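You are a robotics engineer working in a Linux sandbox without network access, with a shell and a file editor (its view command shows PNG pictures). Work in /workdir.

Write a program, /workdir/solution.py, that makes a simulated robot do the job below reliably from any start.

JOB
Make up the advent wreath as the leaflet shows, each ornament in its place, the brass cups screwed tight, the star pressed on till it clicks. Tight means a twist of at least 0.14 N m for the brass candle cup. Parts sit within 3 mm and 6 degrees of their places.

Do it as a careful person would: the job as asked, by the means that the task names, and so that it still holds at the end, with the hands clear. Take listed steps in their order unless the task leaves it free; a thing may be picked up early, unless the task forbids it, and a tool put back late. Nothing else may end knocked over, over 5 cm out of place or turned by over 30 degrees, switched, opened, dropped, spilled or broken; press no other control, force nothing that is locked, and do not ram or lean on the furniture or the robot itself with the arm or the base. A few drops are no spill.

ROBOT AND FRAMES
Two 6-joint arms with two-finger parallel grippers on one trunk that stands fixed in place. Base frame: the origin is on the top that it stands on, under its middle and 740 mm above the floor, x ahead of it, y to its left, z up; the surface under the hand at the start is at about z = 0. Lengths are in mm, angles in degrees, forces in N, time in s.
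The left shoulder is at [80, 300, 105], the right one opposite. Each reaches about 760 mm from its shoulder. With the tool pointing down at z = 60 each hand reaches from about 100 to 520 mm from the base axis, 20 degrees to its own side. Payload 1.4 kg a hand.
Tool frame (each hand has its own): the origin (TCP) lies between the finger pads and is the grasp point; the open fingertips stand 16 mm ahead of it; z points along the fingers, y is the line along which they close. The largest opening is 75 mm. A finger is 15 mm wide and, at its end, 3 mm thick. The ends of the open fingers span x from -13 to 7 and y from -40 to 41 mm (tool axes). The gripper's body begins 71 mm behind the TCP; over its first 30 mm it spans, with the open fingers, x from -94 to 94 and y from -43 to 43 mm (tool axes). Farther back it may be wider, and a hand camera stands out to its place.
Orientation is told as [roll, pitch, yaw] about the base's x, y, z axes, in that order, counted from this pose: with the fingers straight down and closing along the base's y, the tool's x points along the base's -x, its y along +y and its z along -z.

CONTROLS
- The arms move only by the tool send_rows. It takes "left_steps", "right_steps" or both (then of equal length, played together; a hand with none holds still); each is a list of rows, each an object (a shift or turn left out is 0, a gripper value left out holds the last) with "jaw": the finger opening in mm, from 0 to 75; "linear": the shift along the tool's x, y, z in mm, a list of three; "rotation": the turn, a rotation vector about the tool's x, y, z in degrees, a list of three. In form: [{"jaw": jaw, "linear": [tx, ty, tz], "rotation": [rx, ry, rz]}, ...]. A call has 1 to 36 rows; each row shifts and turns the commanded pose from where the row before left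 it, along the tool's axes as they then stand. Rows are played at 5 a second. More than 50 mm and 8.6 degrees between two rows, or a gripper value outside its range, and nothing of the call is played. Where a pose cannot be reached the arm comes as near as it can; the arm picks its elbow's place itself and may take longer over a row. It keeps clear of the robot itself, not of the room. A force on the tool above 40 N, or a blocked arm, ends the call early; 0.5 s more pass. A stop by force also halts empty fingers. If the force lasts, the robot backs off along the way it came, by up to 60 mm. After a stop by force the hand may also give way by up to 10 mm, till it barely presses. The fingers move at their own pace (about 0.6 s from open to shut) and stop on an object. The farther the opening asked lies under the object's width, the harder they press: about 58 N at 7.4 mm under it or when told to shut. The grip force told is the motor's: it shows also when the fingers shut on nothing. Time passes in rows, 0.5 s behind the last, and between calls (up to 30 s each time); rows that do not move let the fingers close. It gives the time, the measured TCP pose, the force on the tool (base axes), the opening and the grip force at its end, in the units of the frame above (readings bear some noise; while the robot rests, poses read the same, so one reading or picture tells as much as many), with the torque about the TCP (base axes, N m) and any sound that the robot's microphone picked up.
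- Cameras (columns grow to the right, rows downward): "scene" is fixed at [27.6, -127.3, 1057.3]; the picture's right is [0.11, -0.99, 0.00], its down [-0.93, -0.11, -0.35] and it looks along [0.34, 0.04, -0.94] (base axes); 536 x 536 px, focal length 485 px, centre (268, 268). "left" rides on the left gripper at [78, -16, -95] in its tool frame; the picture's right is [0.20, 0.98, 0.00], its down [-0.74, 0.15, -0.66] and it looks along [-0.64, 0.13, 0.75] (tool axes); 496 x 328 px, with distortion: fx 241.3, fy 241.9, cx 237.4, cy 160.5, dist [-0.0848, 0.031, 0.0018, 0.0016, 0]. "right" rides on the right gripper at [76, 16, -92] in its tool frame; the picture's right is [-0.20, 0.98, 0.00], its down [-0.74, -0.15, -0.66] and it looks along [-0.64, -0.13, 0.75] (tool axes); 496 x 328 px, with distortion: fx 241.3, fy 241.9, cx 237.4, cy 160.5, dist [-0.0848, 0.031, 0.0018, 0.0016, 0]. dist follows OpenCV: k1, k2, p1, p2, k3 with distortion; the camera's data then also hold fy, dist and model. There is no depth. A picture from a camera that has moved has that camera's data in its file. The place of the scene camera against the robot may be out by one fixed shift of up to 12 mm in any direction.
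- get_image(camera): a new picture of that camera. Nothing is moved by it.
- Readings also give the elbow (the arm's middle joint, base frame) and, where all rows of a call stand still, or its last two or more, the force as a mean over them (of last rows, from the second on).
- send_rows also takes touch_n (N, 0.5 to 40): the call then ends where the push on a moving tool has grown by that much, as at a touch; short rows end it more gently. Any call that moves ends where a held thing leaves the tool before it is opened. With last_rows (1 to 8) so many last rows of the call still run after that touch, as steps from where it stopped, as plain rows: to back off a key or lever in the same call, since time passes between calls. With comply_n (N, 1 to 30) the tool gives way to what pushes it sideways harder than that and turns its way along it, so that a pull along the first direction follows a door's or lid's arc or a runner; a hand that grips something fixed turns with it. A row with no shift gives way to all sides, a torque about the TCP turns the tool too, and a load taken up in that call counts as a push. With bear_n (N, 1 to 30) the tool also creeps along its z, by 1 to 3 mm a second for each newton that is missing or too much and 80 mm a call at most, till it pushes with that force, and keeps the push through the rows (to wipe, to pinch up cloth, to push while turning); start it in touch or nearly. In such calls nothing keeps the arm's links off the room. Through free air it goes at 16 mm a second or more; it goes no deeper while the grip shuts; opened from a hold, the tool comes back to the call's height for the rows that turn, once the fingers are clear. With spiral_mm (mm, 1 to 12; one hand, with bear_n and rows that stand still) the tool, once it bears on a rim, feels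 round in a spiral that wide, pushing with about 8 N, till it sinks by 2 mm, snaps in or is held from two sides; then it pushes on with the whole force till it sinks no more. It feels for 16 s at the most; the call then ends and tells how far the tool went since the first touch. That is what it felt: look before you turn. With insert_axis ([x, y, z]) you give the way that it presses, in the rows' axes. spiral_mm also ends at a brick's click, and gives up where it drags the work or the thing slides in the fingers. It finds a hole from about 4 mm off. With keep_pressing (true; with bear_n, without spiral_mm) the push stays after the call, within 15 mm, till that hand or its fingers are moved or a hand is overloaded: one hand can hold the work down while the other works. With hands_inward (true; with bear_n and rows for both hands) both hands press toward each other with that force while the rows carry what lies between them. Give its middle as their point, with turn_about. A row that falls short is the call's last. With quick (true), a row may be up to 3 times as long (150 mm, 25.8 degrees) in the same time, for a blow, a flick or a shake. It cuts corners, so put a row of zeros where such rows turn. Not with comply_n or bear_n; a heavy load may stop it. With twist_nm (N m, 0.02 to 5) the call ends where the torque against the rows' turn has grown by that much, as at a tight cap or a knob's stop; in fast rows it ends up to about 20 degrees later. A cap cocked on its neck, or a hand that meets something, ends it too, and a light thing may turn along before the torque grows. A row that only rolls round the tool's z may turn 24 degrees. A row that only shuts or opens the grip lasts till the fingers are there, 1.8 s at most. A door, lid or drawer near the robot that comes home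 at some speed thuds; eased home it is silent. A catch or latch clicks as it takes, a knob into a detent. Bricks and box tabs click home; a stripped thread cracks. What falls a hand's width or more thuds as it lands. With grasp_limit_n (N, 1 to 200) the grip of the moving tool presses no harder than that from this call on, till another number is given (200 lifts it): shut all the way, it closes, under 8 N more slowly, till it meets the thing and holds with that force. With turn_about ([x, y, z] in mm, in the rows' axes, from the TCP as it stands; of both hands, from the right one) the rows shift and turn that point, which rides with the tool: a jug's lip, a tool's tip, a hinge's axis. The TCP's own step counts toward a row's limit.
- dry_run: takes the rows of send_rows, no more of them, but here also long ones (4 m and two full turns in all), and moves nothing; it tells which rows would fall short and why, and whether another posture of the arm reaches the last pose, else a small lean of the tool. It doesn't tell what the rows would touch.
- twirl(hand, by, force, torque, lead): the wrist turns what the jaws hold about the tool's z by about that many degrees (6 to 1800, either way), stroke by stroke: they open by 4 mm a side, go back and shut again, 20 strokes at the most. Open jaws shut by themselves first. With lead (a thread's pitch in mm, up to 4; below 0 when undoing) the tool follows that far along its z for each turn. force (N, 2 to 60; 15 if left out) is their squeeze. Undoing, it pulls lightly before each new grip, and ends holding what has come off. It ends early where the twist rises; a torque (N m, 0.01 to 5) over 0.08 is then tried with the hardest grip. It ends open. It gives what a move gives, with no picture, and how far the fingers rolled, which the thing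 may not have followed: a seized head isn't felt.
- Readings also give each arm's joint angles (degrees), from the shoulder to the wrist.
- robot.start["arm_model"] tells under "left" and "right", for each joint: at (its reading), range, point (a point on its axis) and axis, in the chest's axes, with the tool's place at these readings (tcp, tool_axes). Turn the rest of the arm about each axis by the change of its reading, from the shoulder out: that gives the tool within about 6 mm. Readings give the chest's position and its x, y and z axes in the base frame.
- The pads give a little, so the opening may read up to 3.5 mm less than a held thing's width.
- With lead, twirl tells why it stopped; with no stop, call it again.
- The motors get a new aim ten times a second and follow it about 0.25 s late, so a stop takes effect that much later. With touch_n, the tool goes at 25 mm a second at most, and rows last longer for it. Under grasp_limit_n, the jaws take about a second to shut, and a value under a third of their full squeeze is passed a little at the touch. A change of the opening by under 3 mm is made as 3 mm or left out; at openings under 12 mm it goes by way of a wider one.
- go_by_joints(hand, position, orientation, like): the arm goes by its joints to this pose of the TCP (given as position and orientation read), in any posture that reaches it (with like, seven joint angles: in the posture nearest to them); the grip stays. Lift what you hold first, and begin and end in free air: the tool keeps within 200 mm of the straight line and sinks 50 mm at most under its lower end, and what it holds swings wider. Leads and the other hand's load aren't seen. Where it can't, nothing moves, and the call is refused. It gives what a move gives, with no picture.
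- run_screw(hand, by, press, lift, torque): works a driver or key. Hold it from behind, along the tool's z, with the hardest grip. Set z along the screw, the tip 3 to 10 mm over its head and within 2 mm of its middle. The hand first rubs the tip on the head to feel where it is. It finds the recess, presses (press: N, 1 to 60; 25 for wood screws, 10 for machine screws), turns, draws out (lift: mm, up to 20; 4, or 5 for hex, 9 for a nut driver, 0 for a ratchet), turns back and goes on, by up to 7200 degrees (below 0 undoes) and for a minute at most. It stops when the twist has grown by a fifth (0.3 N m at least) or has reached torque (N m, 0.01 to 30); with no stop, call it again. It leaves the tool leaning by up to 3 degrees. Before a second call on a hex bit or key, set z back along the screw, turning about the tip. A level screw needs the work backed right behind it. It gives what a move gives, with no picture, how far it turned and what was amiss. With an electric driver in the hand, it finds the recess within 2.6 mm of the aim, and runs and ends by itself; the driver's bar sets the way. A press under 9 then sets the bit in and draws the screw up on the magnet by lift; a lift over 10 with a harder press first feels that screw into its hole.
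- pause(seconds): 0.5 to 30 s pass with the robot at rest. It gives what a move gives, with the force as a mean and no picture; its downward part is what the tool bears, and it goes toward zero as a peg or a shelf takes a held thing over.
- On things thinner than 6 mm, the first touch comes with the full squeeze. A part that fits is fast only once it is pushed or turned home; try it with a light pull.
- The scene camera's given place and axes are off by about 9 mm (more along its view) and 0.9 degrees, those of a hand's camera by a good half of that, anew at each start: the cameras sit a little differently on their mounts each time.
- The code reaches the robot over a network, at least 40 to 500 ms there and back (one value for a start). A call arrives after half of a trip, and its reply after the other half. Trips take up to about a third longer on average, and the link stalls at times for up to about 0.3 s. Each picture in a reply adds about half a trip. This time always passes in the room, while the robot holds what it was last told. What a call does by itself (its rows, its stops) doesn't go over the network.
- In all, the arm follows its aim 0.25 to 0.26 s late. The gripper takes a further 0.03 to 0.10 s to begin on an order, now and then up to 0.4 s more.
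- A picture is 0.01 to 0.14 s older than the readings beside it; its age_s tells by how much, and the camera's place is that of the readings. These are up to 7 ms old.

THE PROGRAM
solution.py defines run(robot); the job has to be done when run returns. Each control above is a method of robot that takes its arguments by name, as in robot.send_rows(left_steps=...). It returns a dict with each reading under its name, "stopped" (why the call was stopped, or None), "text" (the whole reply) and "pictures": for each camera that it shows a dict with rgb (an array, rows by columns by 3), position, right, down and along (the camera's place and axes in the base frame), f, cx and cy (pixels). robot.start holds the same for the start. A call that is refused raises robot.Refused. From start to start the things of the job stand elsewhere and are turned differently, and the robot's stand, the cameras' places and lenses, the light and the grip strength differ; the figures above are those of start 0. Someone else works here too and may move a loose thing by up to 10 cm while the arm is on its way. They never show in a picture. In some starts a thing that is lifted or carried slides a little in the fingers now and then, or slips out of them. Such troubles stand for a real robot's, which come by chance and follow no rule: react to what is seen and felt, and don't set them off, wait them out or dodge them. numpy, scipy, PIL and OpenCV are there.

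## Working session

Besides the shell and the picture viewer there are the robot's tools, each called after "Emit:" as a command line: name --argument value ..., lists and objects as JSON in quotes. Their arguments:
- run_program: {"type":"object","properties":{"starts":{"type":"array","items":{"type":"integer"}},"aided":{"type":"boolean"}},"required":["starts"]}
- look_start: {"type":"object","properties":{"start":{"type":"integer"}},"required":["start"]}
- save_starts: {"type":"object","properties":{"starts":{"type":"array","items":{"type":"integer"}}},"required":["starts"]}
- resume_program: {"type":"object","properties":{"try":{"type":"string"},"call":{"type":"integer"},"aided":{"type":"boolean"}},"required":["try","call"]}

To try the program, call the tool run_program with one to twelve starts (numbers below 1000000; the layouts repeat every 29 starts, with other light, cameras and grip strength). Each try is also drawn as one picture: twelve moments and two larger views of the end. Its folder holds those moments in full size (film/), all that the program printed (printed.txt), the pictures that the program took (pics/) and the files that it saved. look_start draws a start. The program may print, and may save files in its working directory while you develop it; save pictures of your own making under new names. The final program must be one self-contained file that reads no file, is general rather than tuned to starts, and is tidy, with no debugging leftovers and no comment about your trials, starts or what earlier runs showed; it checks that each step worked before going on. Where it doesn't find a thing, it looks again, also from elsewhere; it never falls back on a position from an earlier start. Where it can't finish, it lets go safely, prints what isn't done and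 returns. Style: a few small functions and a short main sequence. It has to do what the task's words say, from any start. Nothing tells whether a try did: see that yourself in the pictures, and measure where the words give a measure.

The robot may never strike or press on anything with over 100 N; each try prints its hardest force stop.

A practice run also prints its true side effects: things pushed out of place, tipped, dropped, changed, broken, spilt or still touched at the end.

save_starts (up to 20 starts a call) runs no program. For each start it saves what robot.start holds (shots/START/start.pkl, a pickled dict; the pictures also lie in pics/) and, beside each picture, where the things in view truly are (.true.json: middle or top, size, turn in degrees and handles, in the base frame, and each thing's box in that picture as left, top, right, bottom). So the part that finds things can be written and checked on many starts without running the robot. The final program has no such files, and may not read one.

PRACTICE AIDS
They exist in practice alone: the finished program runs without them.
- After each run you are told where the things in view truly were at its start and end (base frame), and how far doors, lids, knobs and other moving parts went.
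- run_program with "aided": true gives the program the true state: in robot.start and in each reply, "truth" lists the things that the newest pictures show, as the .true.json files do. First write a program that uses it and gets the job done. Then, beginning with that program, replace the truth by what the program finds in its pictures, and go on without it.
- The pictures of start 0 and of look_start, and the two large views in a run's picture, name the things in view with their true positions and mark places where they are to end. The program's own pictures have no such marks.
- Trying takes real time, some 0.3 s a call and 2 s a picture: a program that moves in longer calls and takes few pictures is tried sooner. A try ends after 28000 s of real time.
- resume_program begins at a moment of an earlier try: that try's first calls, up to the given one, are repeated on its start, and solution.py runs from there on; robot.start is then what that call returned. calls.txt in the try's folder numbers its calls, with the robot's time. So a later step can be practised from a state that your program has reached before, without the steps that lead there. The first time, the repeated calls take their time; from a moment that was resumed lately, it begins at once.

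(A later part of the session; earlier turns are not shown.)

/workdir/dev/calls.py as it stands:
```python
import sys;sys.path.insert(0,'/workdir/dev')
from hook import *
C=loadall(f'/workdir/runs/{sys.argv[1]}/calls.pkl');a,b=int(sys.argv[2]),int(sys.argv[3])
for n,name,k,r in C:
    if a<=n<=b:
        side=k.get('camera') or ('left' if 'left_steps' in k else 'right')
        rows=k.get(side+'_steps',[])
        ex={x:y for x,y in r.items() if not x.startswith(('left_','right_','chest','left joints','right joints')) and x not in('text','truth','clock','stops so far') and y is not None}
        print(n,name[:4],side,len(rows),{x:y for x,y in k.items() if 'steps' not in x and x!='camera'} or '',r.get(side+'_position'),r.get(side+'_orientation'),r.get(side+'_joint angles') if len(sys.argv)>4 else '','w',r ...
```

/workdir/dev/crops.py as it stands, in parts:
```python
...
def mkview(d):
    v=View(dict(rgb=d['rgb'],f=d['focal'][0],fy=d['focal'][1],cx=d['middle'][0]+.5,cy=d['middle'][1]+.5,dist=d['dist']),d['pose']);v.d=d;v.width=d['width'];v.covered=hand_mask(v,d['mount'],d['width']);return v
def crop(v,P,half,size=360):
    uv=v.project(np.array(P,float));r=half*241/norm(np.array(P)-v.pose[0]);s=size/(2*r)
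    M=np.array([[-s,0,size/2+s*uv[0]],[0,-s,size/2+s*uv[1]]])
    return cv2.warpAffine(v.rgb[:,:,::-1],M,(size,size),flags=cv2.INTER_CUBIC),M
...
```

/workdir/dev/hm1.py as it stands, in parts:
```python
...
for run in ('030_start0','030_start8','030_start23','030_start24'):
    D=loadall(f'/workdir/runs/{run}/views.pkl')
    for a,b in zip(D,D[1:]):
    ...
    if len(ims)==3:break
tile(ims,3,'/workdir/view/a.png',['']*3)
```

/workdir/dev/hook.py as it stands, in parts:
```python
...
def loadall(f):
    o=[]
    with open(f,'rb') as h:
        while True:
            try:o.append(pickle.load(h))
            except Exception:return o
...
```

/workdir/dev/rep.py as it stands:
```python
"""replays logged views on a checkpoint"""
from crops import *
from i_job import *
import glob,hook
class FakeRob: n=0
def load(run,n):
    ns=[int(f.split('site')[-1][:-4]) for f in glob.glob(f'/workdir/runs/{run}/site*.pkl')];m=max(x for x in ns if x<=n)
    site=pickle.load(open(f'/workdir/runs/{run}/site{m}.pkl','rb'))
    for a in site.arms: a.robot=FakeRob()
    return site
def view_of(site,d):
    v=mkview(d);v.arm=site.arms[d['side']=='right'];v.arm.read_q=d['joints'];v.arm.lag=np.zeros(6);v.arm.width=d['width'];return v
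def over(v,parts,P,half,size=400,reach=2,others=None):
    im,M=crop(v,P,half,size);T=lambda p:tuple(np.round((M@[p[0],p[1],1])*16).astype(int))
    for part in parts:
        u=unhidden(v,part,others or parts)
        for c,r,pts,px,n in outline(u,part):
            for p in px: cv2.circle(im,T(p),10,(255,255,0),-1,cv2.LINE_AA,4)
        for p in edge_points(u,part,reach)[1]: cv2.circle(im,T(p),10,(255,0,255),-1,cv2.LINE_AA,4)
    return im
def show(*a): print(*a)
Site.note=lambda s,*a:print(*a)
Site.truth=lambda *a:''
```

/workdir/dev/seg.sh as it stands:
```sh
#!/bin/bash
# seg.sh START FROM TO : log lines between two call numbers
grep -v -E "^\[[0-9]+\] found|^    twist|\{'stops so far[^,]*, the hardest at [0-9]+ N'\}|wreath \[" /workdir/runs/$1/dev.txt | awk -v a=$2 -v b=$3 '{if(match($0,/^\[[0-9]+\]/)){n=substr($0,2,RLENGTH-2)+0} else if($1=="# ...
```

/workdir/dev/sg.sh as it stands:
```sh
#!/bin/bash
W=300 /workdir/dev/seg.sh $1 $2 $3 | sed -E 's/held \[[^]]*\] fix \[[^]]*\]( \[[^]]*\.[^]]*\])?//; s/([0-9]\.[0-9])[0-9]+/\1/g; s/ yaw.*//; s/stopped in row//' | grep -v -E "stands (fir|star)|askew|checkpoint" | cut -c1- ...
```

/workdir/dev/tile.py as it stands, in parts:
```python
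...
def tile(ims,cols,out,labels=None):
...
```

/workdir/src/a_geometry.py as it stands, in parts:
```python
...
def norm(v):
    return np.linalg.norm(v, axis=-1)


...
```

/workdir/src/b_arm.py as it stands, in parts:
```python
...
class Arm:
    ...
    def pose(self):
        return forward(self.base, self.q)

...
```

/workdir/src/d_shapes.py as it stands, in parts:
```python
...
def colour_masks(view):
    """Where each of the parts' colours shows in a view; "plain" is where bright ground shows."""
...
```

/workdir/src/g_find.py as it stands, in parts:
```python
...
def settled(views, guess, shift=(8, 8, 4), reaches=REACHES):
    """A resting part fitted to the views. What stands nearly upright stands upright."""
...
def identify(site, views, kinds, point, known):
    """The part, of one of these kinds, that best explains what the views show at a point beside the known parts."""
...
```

```bash
cd /workdir; C=140 dev/sg.sh 032_start5 498 960 | grep -v stands; echo; C=140 dev/sg.sh 032_start27 575 610
```

```text
[500] take fir right [ 499.4 -452.4 0.6] 0 grip 0 spare 20 lean 24
[502] seen [-1.5 0.0 0.2] 0 0.8 0.8 | err [-1. 1. 1.] tilt 0 foot 0.0
[506] at [-0.1 0.9 0.9] [5.1, -1.5, 0.7]
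[509] held [-1.4 -1.9 1.1] 1.3 True 0.9 19.7 | err [0. 0. 1.] tilt 1 foot 38.0
 # 510 right f [5.9, -1.0, 3.9] w 0.0 {'stopped': ' 4 (right hand): the held thing left the tool; the commanded pose is now the measur
[510] TROUBLE [('fir', 8)] the right arm did not arrive:  4 (right hand): the held thing left the tool; the commanded pose is now the measur
[562] take fir right [ 505.4 -474.2 30.3] 103 grip 2 spare 14 lean 126
[564] seen [0.0 1.4 1.5] 103 0.9 1.0 | err [1. 1. 2.] tilt 103 foot -26.0
[566] at [-0.3 0.6 -1.0] [1.2, -1.0, 1.4]
[569] held [-2.1 0.2 -2.2] 0.8 True 0.9 33.9 | err [0. 0. 1.] tilt 103 foot 20.0
[570] put down fir [117.4 -17.1 30.1] 103
[571] held [ 1.1 3.2 -0.8] 3.2 True 0.9 33.6 | err [-2. -1. 2.] tilt 104 foot 16.0
[576] take fir left [117.4 -17.1 30.1] 103 grip 1 spare 9 lean -60
[578] seen [-8.7 -2.9 -1.4] 106 0.7 0.7 | err [-5. -6. -1.] tilt 102 foot -22.0
[579] take fir right [104.9 -16.9 31.2] 106 grip 1 spare 11 lean 102
[581] seen [4.0 3.9 0.9] 104 0.9 1.0 | err [-1. -1. -0.] tilt 102 foot -22.0
[583] at [-1.3 -0.1 0.1] [-0.3, -0.8, 1.6]
[586] held [-1.6 -2.4 -2.2] 1.4 True 0.9 19.4 | err [-2. -1. 0.] tilt 102 foot 12.0
[588] put down fir [ 270.5 -514.9 30.1] 103
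[589] held [-0.1 0.0 0.4] 0.3 True 0.9 19.4 | err [-1. -1. 1.] tilt 101 foot 17.0
[594] take fir right [ 270.5 -514.9 30.1] 103 grip 1 spare 9 lean -60
[596] seen [ 7.4 -3.8 -0.1] 105 0.9 1.0 | err [ 5. -1. -0.] tilt 102 foot -22.0
[596] tight now
[597] take fir right [ 277.5 -518.4 32.0] 105 grip 1 spare 8 lean -66
[599] seen [-0.0 -0.8 -0.0] 106 0.9 1.0 | err [ 5. -2. -0.] tilt 102 foot -22.0
[601] at [ 0.4 -0.9 4.7] [-1.8, 1.5, 7.3]
[602] TROUBLE [('fir', 8)] the fingers closed to 21.5 mm instead of 16
[654] take fir right [ 273.3 -517.4 29.9] 102 grip 1 spare 8 lean -60
[656] seen [ 5.6 -0.7 -0.4] 105 0.9 1.0 | err [ 5. -1. 0.] tilt 102 foot -22.0
[656] tight now
[657] take fir right [ 278.2 -518.1 32.2] 105 grip 2 spare 13 lean -96
[659] seen [-3.8 0.4 -0.5] 103 0.9 1.0 | err [ 1. -1. -0.] tilt 102 foot -22.0
[661] at [ 1.5 -0.2 -0.1] [0.4, 1.0, 1.8]
[662] TROUBLE [('fir', 8)] the fingers closed to 39.7 mm instead of 30
[714] take fir right [ 273.4 -518.3 30. ] 103 grip 1 spare 7 lean -66
[716] seen [ 5.6 -0.4 -0.6] 106 0.9 1.0 | err [ 6. -1. -1.] tilt 102 foot -22.0
[716] tight now
[717] take fir right [ 278.3 -518.6 32.2] 106 grip 2 spare 10 lean -114
[719] seen [-5.8 0.7 0.2] 104 0.9 1.0 | err [-0. -1. -0.] tilt 102 foot -22.0
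[721] at [ 0.4 -1.2 0.4] [0.2, 0.8, 2.5]
[722] TROUBLE [('fir', 8)] the fingers closed to 42.6 mm instead of 30
[774] take fir right [ 273.5 -520.2 28.7] 102 grip 1 spare 8 lean -60
[776] seen [5.1 0.4 0.2] 105 0.9 1.0 | err [ 6. -1. -0.] tilt 102 foot -22.0
[776] tight now
[777] take fir right [ 277.9 -519.4 32. ] 105 grip 1 spare 12 lean 102
[779] seen [-5.6 1.0 0.1 ] 104 0.9 1.0 | err [0. 0. 0.] tilt 102 foot -22.0
[781] at [ 1.1 -0.8 1.4] [-0.2, 1.2, 5.4]
[784] held [-1.7 -4.2 -0.3] 2.6 True 0.9 19.1 | err [-1. -0. 0.] tilt 102 foot 16.0
[786] put down fir [117.4 -17.1 30.1] 103
[787] held [ 0.5 0.2 -0.1] 0.4 True 0.9 19.1 | err [-1. -1. 0.] tilt 101 foot 19.0
[792] take fir left [117.4 -17.1 30.1] 103 grip 1 spare 9 lean -60
[794] seen [-6.3 -6.0 -1.2] 106 0.7 0.7 | err [-5. -5. -1.] tilt 102 foot -22.0
[795] take fir left [110.7 -22.2 31.4] 106 grip 2 spare 12 lean -102
[797] seen [2.8 4.7 0.5] 103 0.9 1.0 | err [-2. -0. -0.] tilt 102 foot -22.0
[799] at [ 1.1 -1.0 0.1 ] [0.4, -1.0, 1.6]
[800] TROUBLE [('fir', 8)] the fingers closed to 40.3 mm instead of 30
[868] take fir left [118.1 -19.2 29.5 ] 103 grip 1 spare 8 lean -60
[870] seen [-3.6 -4.5 -0.9 ] 105 0.7 0.7 | err [-4. -5. -1.] tilt 102 foot -22.0
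[870] tight now
[871] take fir left [114.0 -22.9 31.0] 105 grip 2 spare 13 lean -66
[873] seen [ 0.5 -0.0 -0.6] 105 0.9 1.0 | err [-4. -5. -2.] tilt 102 foot -22.0
[875] at [ 0.5 -2.0 2.3] [0.3, 3.8, 6.1]
[876] TROUBLE [('fir', 8)] the fingers closed to 37.1 mm instead of 30
[943] take fir left [127.1 -24.2 29.9] 103 grip 1 spare 7 lean -66
[945] seen [-2.5 -5.5 -1.4] 106 0.7 0.8 | err [-4. -5. -2.] tilt 102 foot -27.0
[945] tight now
[946] take fir left [124.4 -29.0 30.7] 106 grip 2 spare 8 lean -114
[948] seen [1.8 6.4 1.2 ] 104 0.9 1.0 | err [-2. 1. -0.] tilt 102 foot -27.0
[950] at [ 1.4 -0.9 2.2] [0.9, -2.4, 5.0]
[951] TROUBLE [('fir', 8)] the fingers closed to 42.3 mm instead of 30
VERDICT ['candle1 off 151 z 8.0 tilt 0

[578] stands cone 0 [-0.1 0.2 -1.0] tilt 0.1 fix 3.3 like 0.7 | err [-0. 1. -1.] tilt 0 foot 17.0
[580] take rose right [ 231.9 -226.9 8.6] 0 grip 0 spare 15 lean 18
[582] seen [ 1.2 -0.1 0.0] 0 0.8 0.8 | err [2. 0. 0.] tilt 0 foot 8.0
[584] at [-0.3 -0.1 -0.8] [1.0, 2.9, 2.5]
[587] held [-3.1 0.4 0.1] 1.7 True 0.8 34.9 | err [4. 1. 0.] tilt 1 foot 47.0
[588] insert rose 4 right [ 69. 24. 79. 61. -8. -23.] watched False
[589] obs [-0.3 2.4 44.6] tilt 1.5  [1] like 0.9 | err [-1. 5. -3.] tilt 1 foot 65.0
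[594] obs [-0.0 -0.7 13.8] tilt 0.8  [1] like 0.9 | err [-2. 5. -3.] tilt 1 foot 34.0
[597] obs [ 0.1 12.4 9.7] tilt 0.3  [0] like 0.9 | err [-2. 9. -6.] tilt 23 foot 27.0
Traceback (most recent call last):
 File "solution.py", line 5, in run
 try: i_job.run(rob:=Rob(robot))
 ~~~~~~~~~^^^^^^^^^^^^^^^^^
 File "/workdir/src/i_job.py", line 449, in run
 work(site)
 ~~~~^^^^^^
 File "/workdir/src/i_job.py", line 431, in work
 do_step(site, *undone(site)[0])
 ~~~~~~~^^^^^^^^^^^^^^^^^^^^^^^^
 File "/workdir/src/i_job.py", line 358, in do_step
 put_in(site, kind, seat)
 ~~~~~~^^^^^^^^^^^^^^^^^^
 File "/workdir/src/i_job.py", line 211, in put_in
 return insert(site, arm, seat)
 File "/workdir/src/i_job.py", line 184, in insert
 left = observe(site, arm, watched, goal)[1][2]
 ~~~~~~~^^^^^^^^^^^^^^^^^^^^^^^^^^
 File "/workdir/src/i_job.py", line 130, in observe
 seen, slipped = load_in_view(site, arm, views[0])
 ~~~~~~~~~~~~^^^^^^^^^^^^^^^^^^^^^
 File "/workdir/src/h_grasp.py", line 82, in load_in_view
 slip = max(slips, key=lambda slip: purity(compose(tool, slips[slip])) - abs(slip[1]) / 200)
 File "/workdir/src/h_grasp.py", line 82, in <lambda>
 slip = max(slips, key=lambda slip: purity(compose(tool, slips[slip])) - abs(slip[1]) / 200)
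 ~~~~~~^^^^^^^^^^^^^^^^^^^^^^^^^^^^
 File "/workdir/src/h_grasp.py", line 78, in purity
 return likeness(views, part.at(pose), 0.1)
 File "/workdir/src/d_shapes.py", line 280, in likeness
 corners = np.vstack([piece[3] for piece in pieces])
ValueError: need at least one array to concatenate

VERDICT ['candle1 off 144 z 8.0 tilt 0
```

```bash
cd /workdir/dev; cat > fi1.py <<'E'
from rep import *
run='032_start24';D={d['n']:d for d in loadall(f'/workdir/runs/{run}/views.pkl') if d['n'] in (670,673,552,555)}
s=load(run,518);ims=[]
v=view_of(s,D[673]);t=[t for t in D[673]['truth'] if 'fir' in t['name']][0];print(t)
p=identify(s,[v],['fir'],np.array(t['centre'],float),[]);print(p.pose[0],p.tilt,put(p.pose,57*UP))
ims.append(over(v,[p],p.core,65,560))
v=view_of(s,D[670]);ims.append(over(v,[p],p.core,65,560,4));q=settled([v],p,(5,5,1.5));print(q.pose[0],q.tilt,put(q.pose,57*UP));ims.append(over(v,[q],p.core,65,560))
tile(ims,3,'/workdir/view/a.png',['']*3)
E
OMP_NUM_THREADS=1 python fi1.py
```

```text
{'name': 'tall wooden fir', 'centre': [204.0, -66.0, 17.0], 'size': [46.0, 46.0, 114.0], 'yaw': 17.0, 'tilt': 102, 'foot_top_z': [-27.0, 60.0]}
[ 204.67 -120.02   29.38] 104.05077478946838 [205.22 -64.73  15.54]
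[ 204.87 -126.33   30.4 ] 105.53606750842448 [205.42 -71.42  15.13]
```

View /workdir/view/a.png

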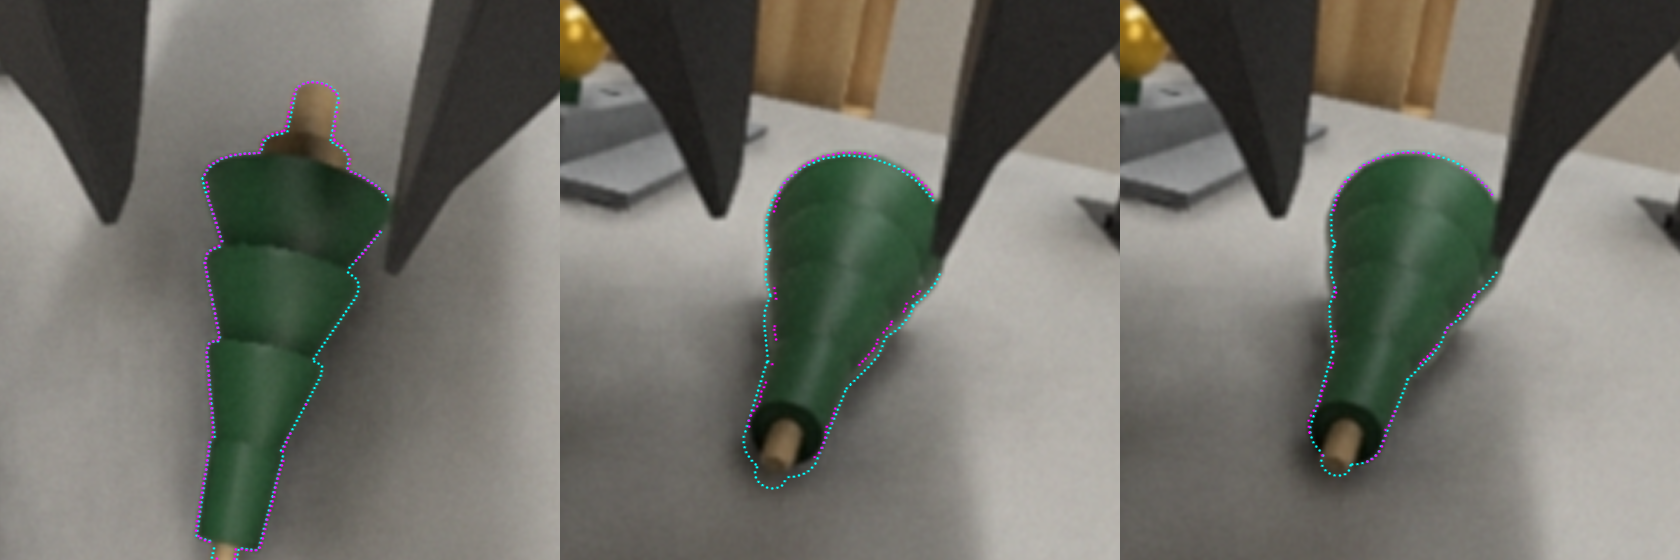

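```bash
cd /workdir; grep -H "watched False" runs/03[02]*/dev.txt | cut -c6-110; grep -c insert runs/032*/dev.txt | tr '\n' ' '; echo; for r in "2 805 850" "4 190 215" "5 220 240" "9 545 575" "1 110 185" "3 515 540" "4 515 640"; do echo "== $r"; C=130 dev/sg.sh 032_start$r | grep -v -E "stands cup|stroke"; done
```

```text
030_start2/dev.txt:[162] insert cup 5 left [-66.  35.  64.  69.   0.  -7.] watched False
030_start23/dev.txt:[399] insert cup 3 left [-63.  26.  78.  65.   2.   2.] watched False
030_start5/dev.txt:[162] insert cup 5 left [-64.  46.  46.  76.   1.   5.] watched False
030_start5/dev.txt:[927] insert candle 5 left [-63.  36.  47.  74.  -1.  -4.] watched False
030_start5/dev.txt:[986] insert candle 5 left [-64.  35.  49.  73.  -0.  -3.] watched False
032_start17/dev.txt:[759] insert candle 5 left [-61.  33.  58.  56.   7.   8.] watched False
032_start2/dev.txt:[219] insert cup 5 left [-66.  35.  65.  69.  -0.  -7.] watched False
032_start27/dev.txt:[512] insert blue 2 right [76. 40. 60. 59. 44. 67.] watched False
032_start27/dev.txt:[588] insert rose 4 right [ 69.  24.  79.  61.  -8. -23.] watched False
032_start6/dev.txt:[161] insert cup 5 left [-68.  37.  61.  62.   3.   8.] watched False
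032_start6/dev.txt:[669] insert candle 5 left [-68.  29.  62.  60.   2.  -2.] watched False
runs/032_start1/dev.txt:14 runs/032_start17/dev.txt:14 runs/032_start2/dev.txt:14 runs/032_start22/dev.txt:14 runs/032_start24/dev.txt:4 runs/032_start27/dev.txt:11 runs/032_start3/dev.txt:14 runs/032_start4/dev.txt:14 runs/032_start5/dev.txt:4 runs/032_start6/dev.txt:14 runs/032_start7/dev.txt:14 runs/032_start9/dev.txt:15 
== 2 805 850
[806] seen [ 0.3 -1.1 -1.0] 0 0.8 0.8 | err [-0. -2. -1.] tilt 0 foot 8.0
[810] at [-0.2 -0.6 -1.2] [0.9, 0.0, 1.4]
[813] held [-2.6 -0.2 -3.4] 0.6 True 0.9 20.1 | err [ 0. -2. 1.] tilt 1 foot 53.0
[814] no watch no clear way for the right arm
[815] insert candle 5 left [-66. 24. 67. 66. 2. 3.] watched True
[817] obs [ 0.0 -0.6 46.6] tilt 0.9  [0, 0] like 0.9 | err [-1. 0. 2.] tilt 0 foot 90.0
[824] obs [-0.5 -0.2 11.6] tilt 0.8  [0, 0] like 0.9 | err [-1. 0. 1.] tilt 1 foot 56.0
[828] obs [-0.5 -0.2 0.3 ] tilt 1.0  [0, 0] like 0.9 | err [-0. 0. 0.] tilt 1 foot 45.0
[833] stands candle 5 [-0.6 -0.3 -0.4] tilt 0.4 fix 2.7 like 0.8 | err [-2. 0. -0.] tilt 0 foot 45.0
[833] TROUBLE [('candle', 1)] no clear way for the right arm
== 4 190 215
[195] obs [ 0.4 -0.3 0.4] tilt 1.4  [3, 2] like 1.0 | err [-1. -0. 0.] tilt 0 foot 38.0
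[200] TROUBLE [('cup', 5)] no clear way for the right arm
== 5 220 240
[223] obs [ 0.3 -0.5 0.0] tilt 0.7  [4, 2] like 1.0 | err [-1. -1. 0.] tilt 0 foot 38.0
[228] TROUBLE [('cup', 5)] no clear way for the right arm
== 9 545 575
[546] seen [-0.2 -0.7 -0.4] 0 0.9 1.0 | err [ 2. -1. -0.] tilt 0 foot 0.0
[549] at [-0.6 0.5 -0.8] [-1.6, 1.2, 0.8]
[552] held [-2.5 0.0 -1.9] 0.7 True 0.9 21.0 | err [ 3. -1. 1.] tilt 0 foot 36.0
[554] insert fir 8 right [49. 27. 65. 65. -3. -5.] watched True
[556] obs [-10.0 0.5 35. ] tilt 1.1  [2, 3] like 0.8 | err [-0. -0. -1.] tilt 1 foot 51.0
[563] obs [-3.4 -2.8 17.2] tilt 7.7  [2, 2] like 0.9 | err [-1. -0. 0.] tilt 8 foot 29.0
[566] obs [-6.0 -6.4 27.5] tilt 10.4  [2, 3] like 0.9 | err [ 0. 0. -1.] tilt 9 foot 40.0
[566] TROUBLE [('fir', 8)] the fir has turned in the fingers
== 1 110 185
[113] obs [ 1.2 -0.7 -0.3] tilt 1.9  [3, 4] like 1.0 | err [-1. -1. -0.] tilt 0 foot 38.0
[119] screw right 20.0 162
[124] TROUBLE [('cup', 7)] the fingers closed to 36.5 mm instead of 26
[176] screw right 20.0 156
[180] TROUBLE [('cup', 7)] the fingers closed to 36.5 mm instead of 26
== 3 515 540
[517] obs [ 0.6 3.9 20.7 ] tilt 3.4  [0, 1] like 0.9 | err [-2. -0. 0.] tilt 4 foot 143.0
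[521] obs [-1.3 0.1 1.4] tilt 0.6  [0, 1] like 0.9 | err [-3. 0. 0.] tilt 7 foot 124.0
[525] obs [-1.3 0.3 -0.2] tilt 1.7  [0, 1] like 0.9 | err [-4. 1. 0.] tilt 7 foot 122.0
[531] press left 13.0 -12.4 50.0
[537] TROUBLE [('star', 8)] the fingers closed to 13.2 mm instead of 7
== 4 515 640
[518] take star right [ 458.5 -337.9 9.6 ] 95 grip 1 spare 8 lean -66
[520] seen [0. 0. 0.] 95 0.0 0.0 | err [-35. 50. 2.] tilt 97 foot -3.0
[520] TROUBLE [('star', 8)] the star is not where it was
[572] take star right [ 496.3 -404.9 8.0] 77 grip 1 spare 12 lean -36
[574] seen [-6.8 0.3 1.6] 82 0.8 0.9 | err [-13. 3. 8.] tilt 97 foot -3.0
[575] take star right [ 490.2 -402.0 11.2] 82 grip 1 spare 9 lean -48
[577] seen [ 4.2 -2.7 -0.6] 93 0.8 0.8 | err [-9. 1. 7.] tilt 97 foot -3.0
[578] take star right [ 494.7 -403.6 13.8 ] 93 grip 3 spare 5 lean -72
[580] seen [-0.3 -0.2 -1.3] 88 0.6 0.6 | err [-9. 0. 6.] tilt 97 foot -3.0
[582] at [-0.1 3.2 7.8 ] [4.4, -1.5, 7.0]
[583] TROUBLE [('star', 8)] the fingers closed to 0.7 mm instead of 33
[635] take star right [ 489.4 -390.1 10.0] 94 grip 1 spare 9 lean -54
[637] seen [ 0.0 1.1 -0.1] 101 0.0 0.0 | err [-4. -2. 3.] tilt 97 foot -3.0
[637] TROUBLE [('star', 8)] the star is not where it was
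```

```bash
cd /workdir/dev; cat > sv1.py <<'E'
"""sv1.py RUN word half n1 n2 ... : crops with colour masks"""
from rep import *
ns=[int(a) for a in sys.argv[5:]];ims=[];ms=[]
for d in loadall(f'/workdir/runs/{sys.argv[1]}/views.pkl'):
    if d['n'] in ns:
        ts=[t for t in d['truth'] if sys.argv[2] in t['name']]
        if ts: t=min(ts,key=lambda t:norm(np.array(t['centre'])[:2]-d['tool'][0][:2]));print(d['n'],t)
        v=mkview(d);ims.append(crop(v,t['centre'],float(sys.argv[4]),330)[0]);m=colour_masks(v)
        v.rgb=np.dstack([m[sys.argv[3]]*255,m['plain']*120,v.covered*200]).astype(np.uint8);ms.append(crop(v,t['centre'],float(sys.argv[4]),330)[0])
tile(ims+ms,len(ims),'/workdir/view/a.png',[str(n) for n in ns]*2)
E
OMP_NUM_THREADS=1 python sv1.py 032_start4 star gold 50 520 574 577 580 637; cd ..; grep -E "found gold" runs/032_start4/dev.txt | tail -5; python dev/calls.py 032_start1 120 125 | cut -c1-220;  python dev/calls.py 032_start9 552 564 | cut -c1-220; grep -E "^\[(556|563)\]" runs/032_start9/dev.txt
```

```text
520 {'name': 'tree star', 'centre': [476.0, -405.0, 6.0], 'size': [34.0, 14.0, 36.0], 'yaw': -55.0, 'tilt': 97, 'foot_top_z': [-3.0, 15.0]}
574 {'name': 'tree star', 'centre': [476.0, -405.0, 6.0], 'size': [34.0, 14.0, 36.0], 'yaw': -55.0, 'tilt': 97, 'foot_top_z': [-3.0, 15.0]}
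577 {'name': 'tree star', 'centre': [476.0, -405.0, 6.0], 'size': [34.0, 14.0, 36.0], 'yaw': -55.0, 'tilt': 97, 'foot_top_z': [-3.0, 15.0]}
580 {'name': 'tree star', 'centre': [476.0, -405.0, 6.0], 'size': [34.0, 14.0, 36.0], 'yaw': -55.0, 'tilt': 97, 'foot_top_z': [-3.0, 15.0]}
637 {'name': 'tree star', 'centre': [466.0, -389.0, 6.0], 'size': [34.0, 14.0, 36.0], 'yaw': -85.0, 'tilt': 97, 'foot_top_z': [-3.0, 15.0]}
[572] found gold [ 280.43 -225.45   46.68] gold 0.96 [ 280.15 -225.61    9.22] 0
[635] found gold [ 473.67 -390.1    11.06] star 0.94 [ 489.47 -390.19   10.07] 94
[635] found gold [ 280.31 -224.74   46.54] gold 0.94 [ 280.12 -225.      8.77] 0
[689] found gold [ 472.16 -390.22   14.56] star 0.94 [ 489.08 -390.32   11.04] 93
[689] found gold [ 280.84 -225.76   44.79] gold 0.98 [ 279.58 -226.28    8.23] 0
120 send left 16  [323.8, 308.7, 250.6] [2.5, -29.2, -0.4]  w 37.2 f [2.2, -0.1, 2.7] 
121 send right 21  [417.9, -4.5, 105.6] [-1.8, -23.6, 119.1]  w 42.0 f [-5.4, -4.7, -1.6] 
122 get_ right 0  None None  w None f None {'taken': ''}
123 send right 5  [418.3, -4.4, 69.5] [-1.3, -23.2, 118.4]  w 42.0 f [5.5, 4.8, 1.3] 
124 send right 2 {'grasp_limit_n': 40} [418.5, -4.2, 69.5] [-1.6, -23.2, 118.8]  w 36.5 f [4.9, 3.9, 1.8] 
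125 send left 1  [323.6, 308.8, 250.4] [2.5, -29.1, -0.4]  w 37.2 f [0.9, -0.8, 2.1] 
552 get_ right 0  None None  w None f None {'taken': ''}
553 send right 22  [354.3, 43.5, 159.7] [-0.9, -26.4, 53.5]  w 21.0 f [-4.6, -4.7, -3.2] 
554 send left 13  [296.4, 211.9, 200.0] [-17.8, -34.6, -53.9]  w 74.9 f [-0.7, -0.5, 0.7] 
555 get_ right 0  None None  w None f None {'taken': ''}
556 get_ left 0  None None  w None f None {'taken': ''}
557 send right 5  [358.8, 42.0, 145.0] [-1.6, -25.8, 52.5]  w 21.0 f [1.1, 2.3, 1.7] 
558 send right 5  [359.6, 41.7, 142.4] [-1.9, -25.9, 52.9]  w 21.0 f [3.4, 4.7, 2.2] 
559 send right 5  [360.5, 41.6, 142.8] [-1.9, -26.1, 52.7]  w 21.0 f [2.3, 3.1, 1.6] 
560 send right 5  [361.5, 42.5, 149.6] [-2.0, -26.7, 52.8]  w 21.0 f [-0.1, 0.8, 1.8] 
561 send right 7  [366.4, 48.2, 141.5] [-2.0, -28.4, 52.8]  w 20.6 f [1.8, 3.3, 4.8] 
562 get_ right 0  None None  w None f None {'taken': ''}
563 get_ left 0  None None  w None f None {'taken': ''}
564 send right 2  [365.8, 47.0, 152.3] [-2.0, -28.0, 52.8]  w 20.6 f [-0.4, 1.3, 1.0] 
[556]   obs [-10.06   0.52  35.  ] tilt 1.1 held [ 0.2   0.29 -0.07] fix [ 0.43 -1.35  0.72] [-0.4   0.64 -0.21] [2, 3] like 0.89 | err [-0. -0. -1.] tilt 1 foot 51.0 yaw 99.0
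[563]   obs [-3.48 -2.86 17.28] tilt 7.7 held [12.31  0.69 -6.21] fix [-0.78 -0.99  0.06] [ 0.24  0.63 -0.2 ] [2, 2] like 0.91 | err [-1. -0.  0.] tilt 8 foot 29.0 yaw 98.0
```

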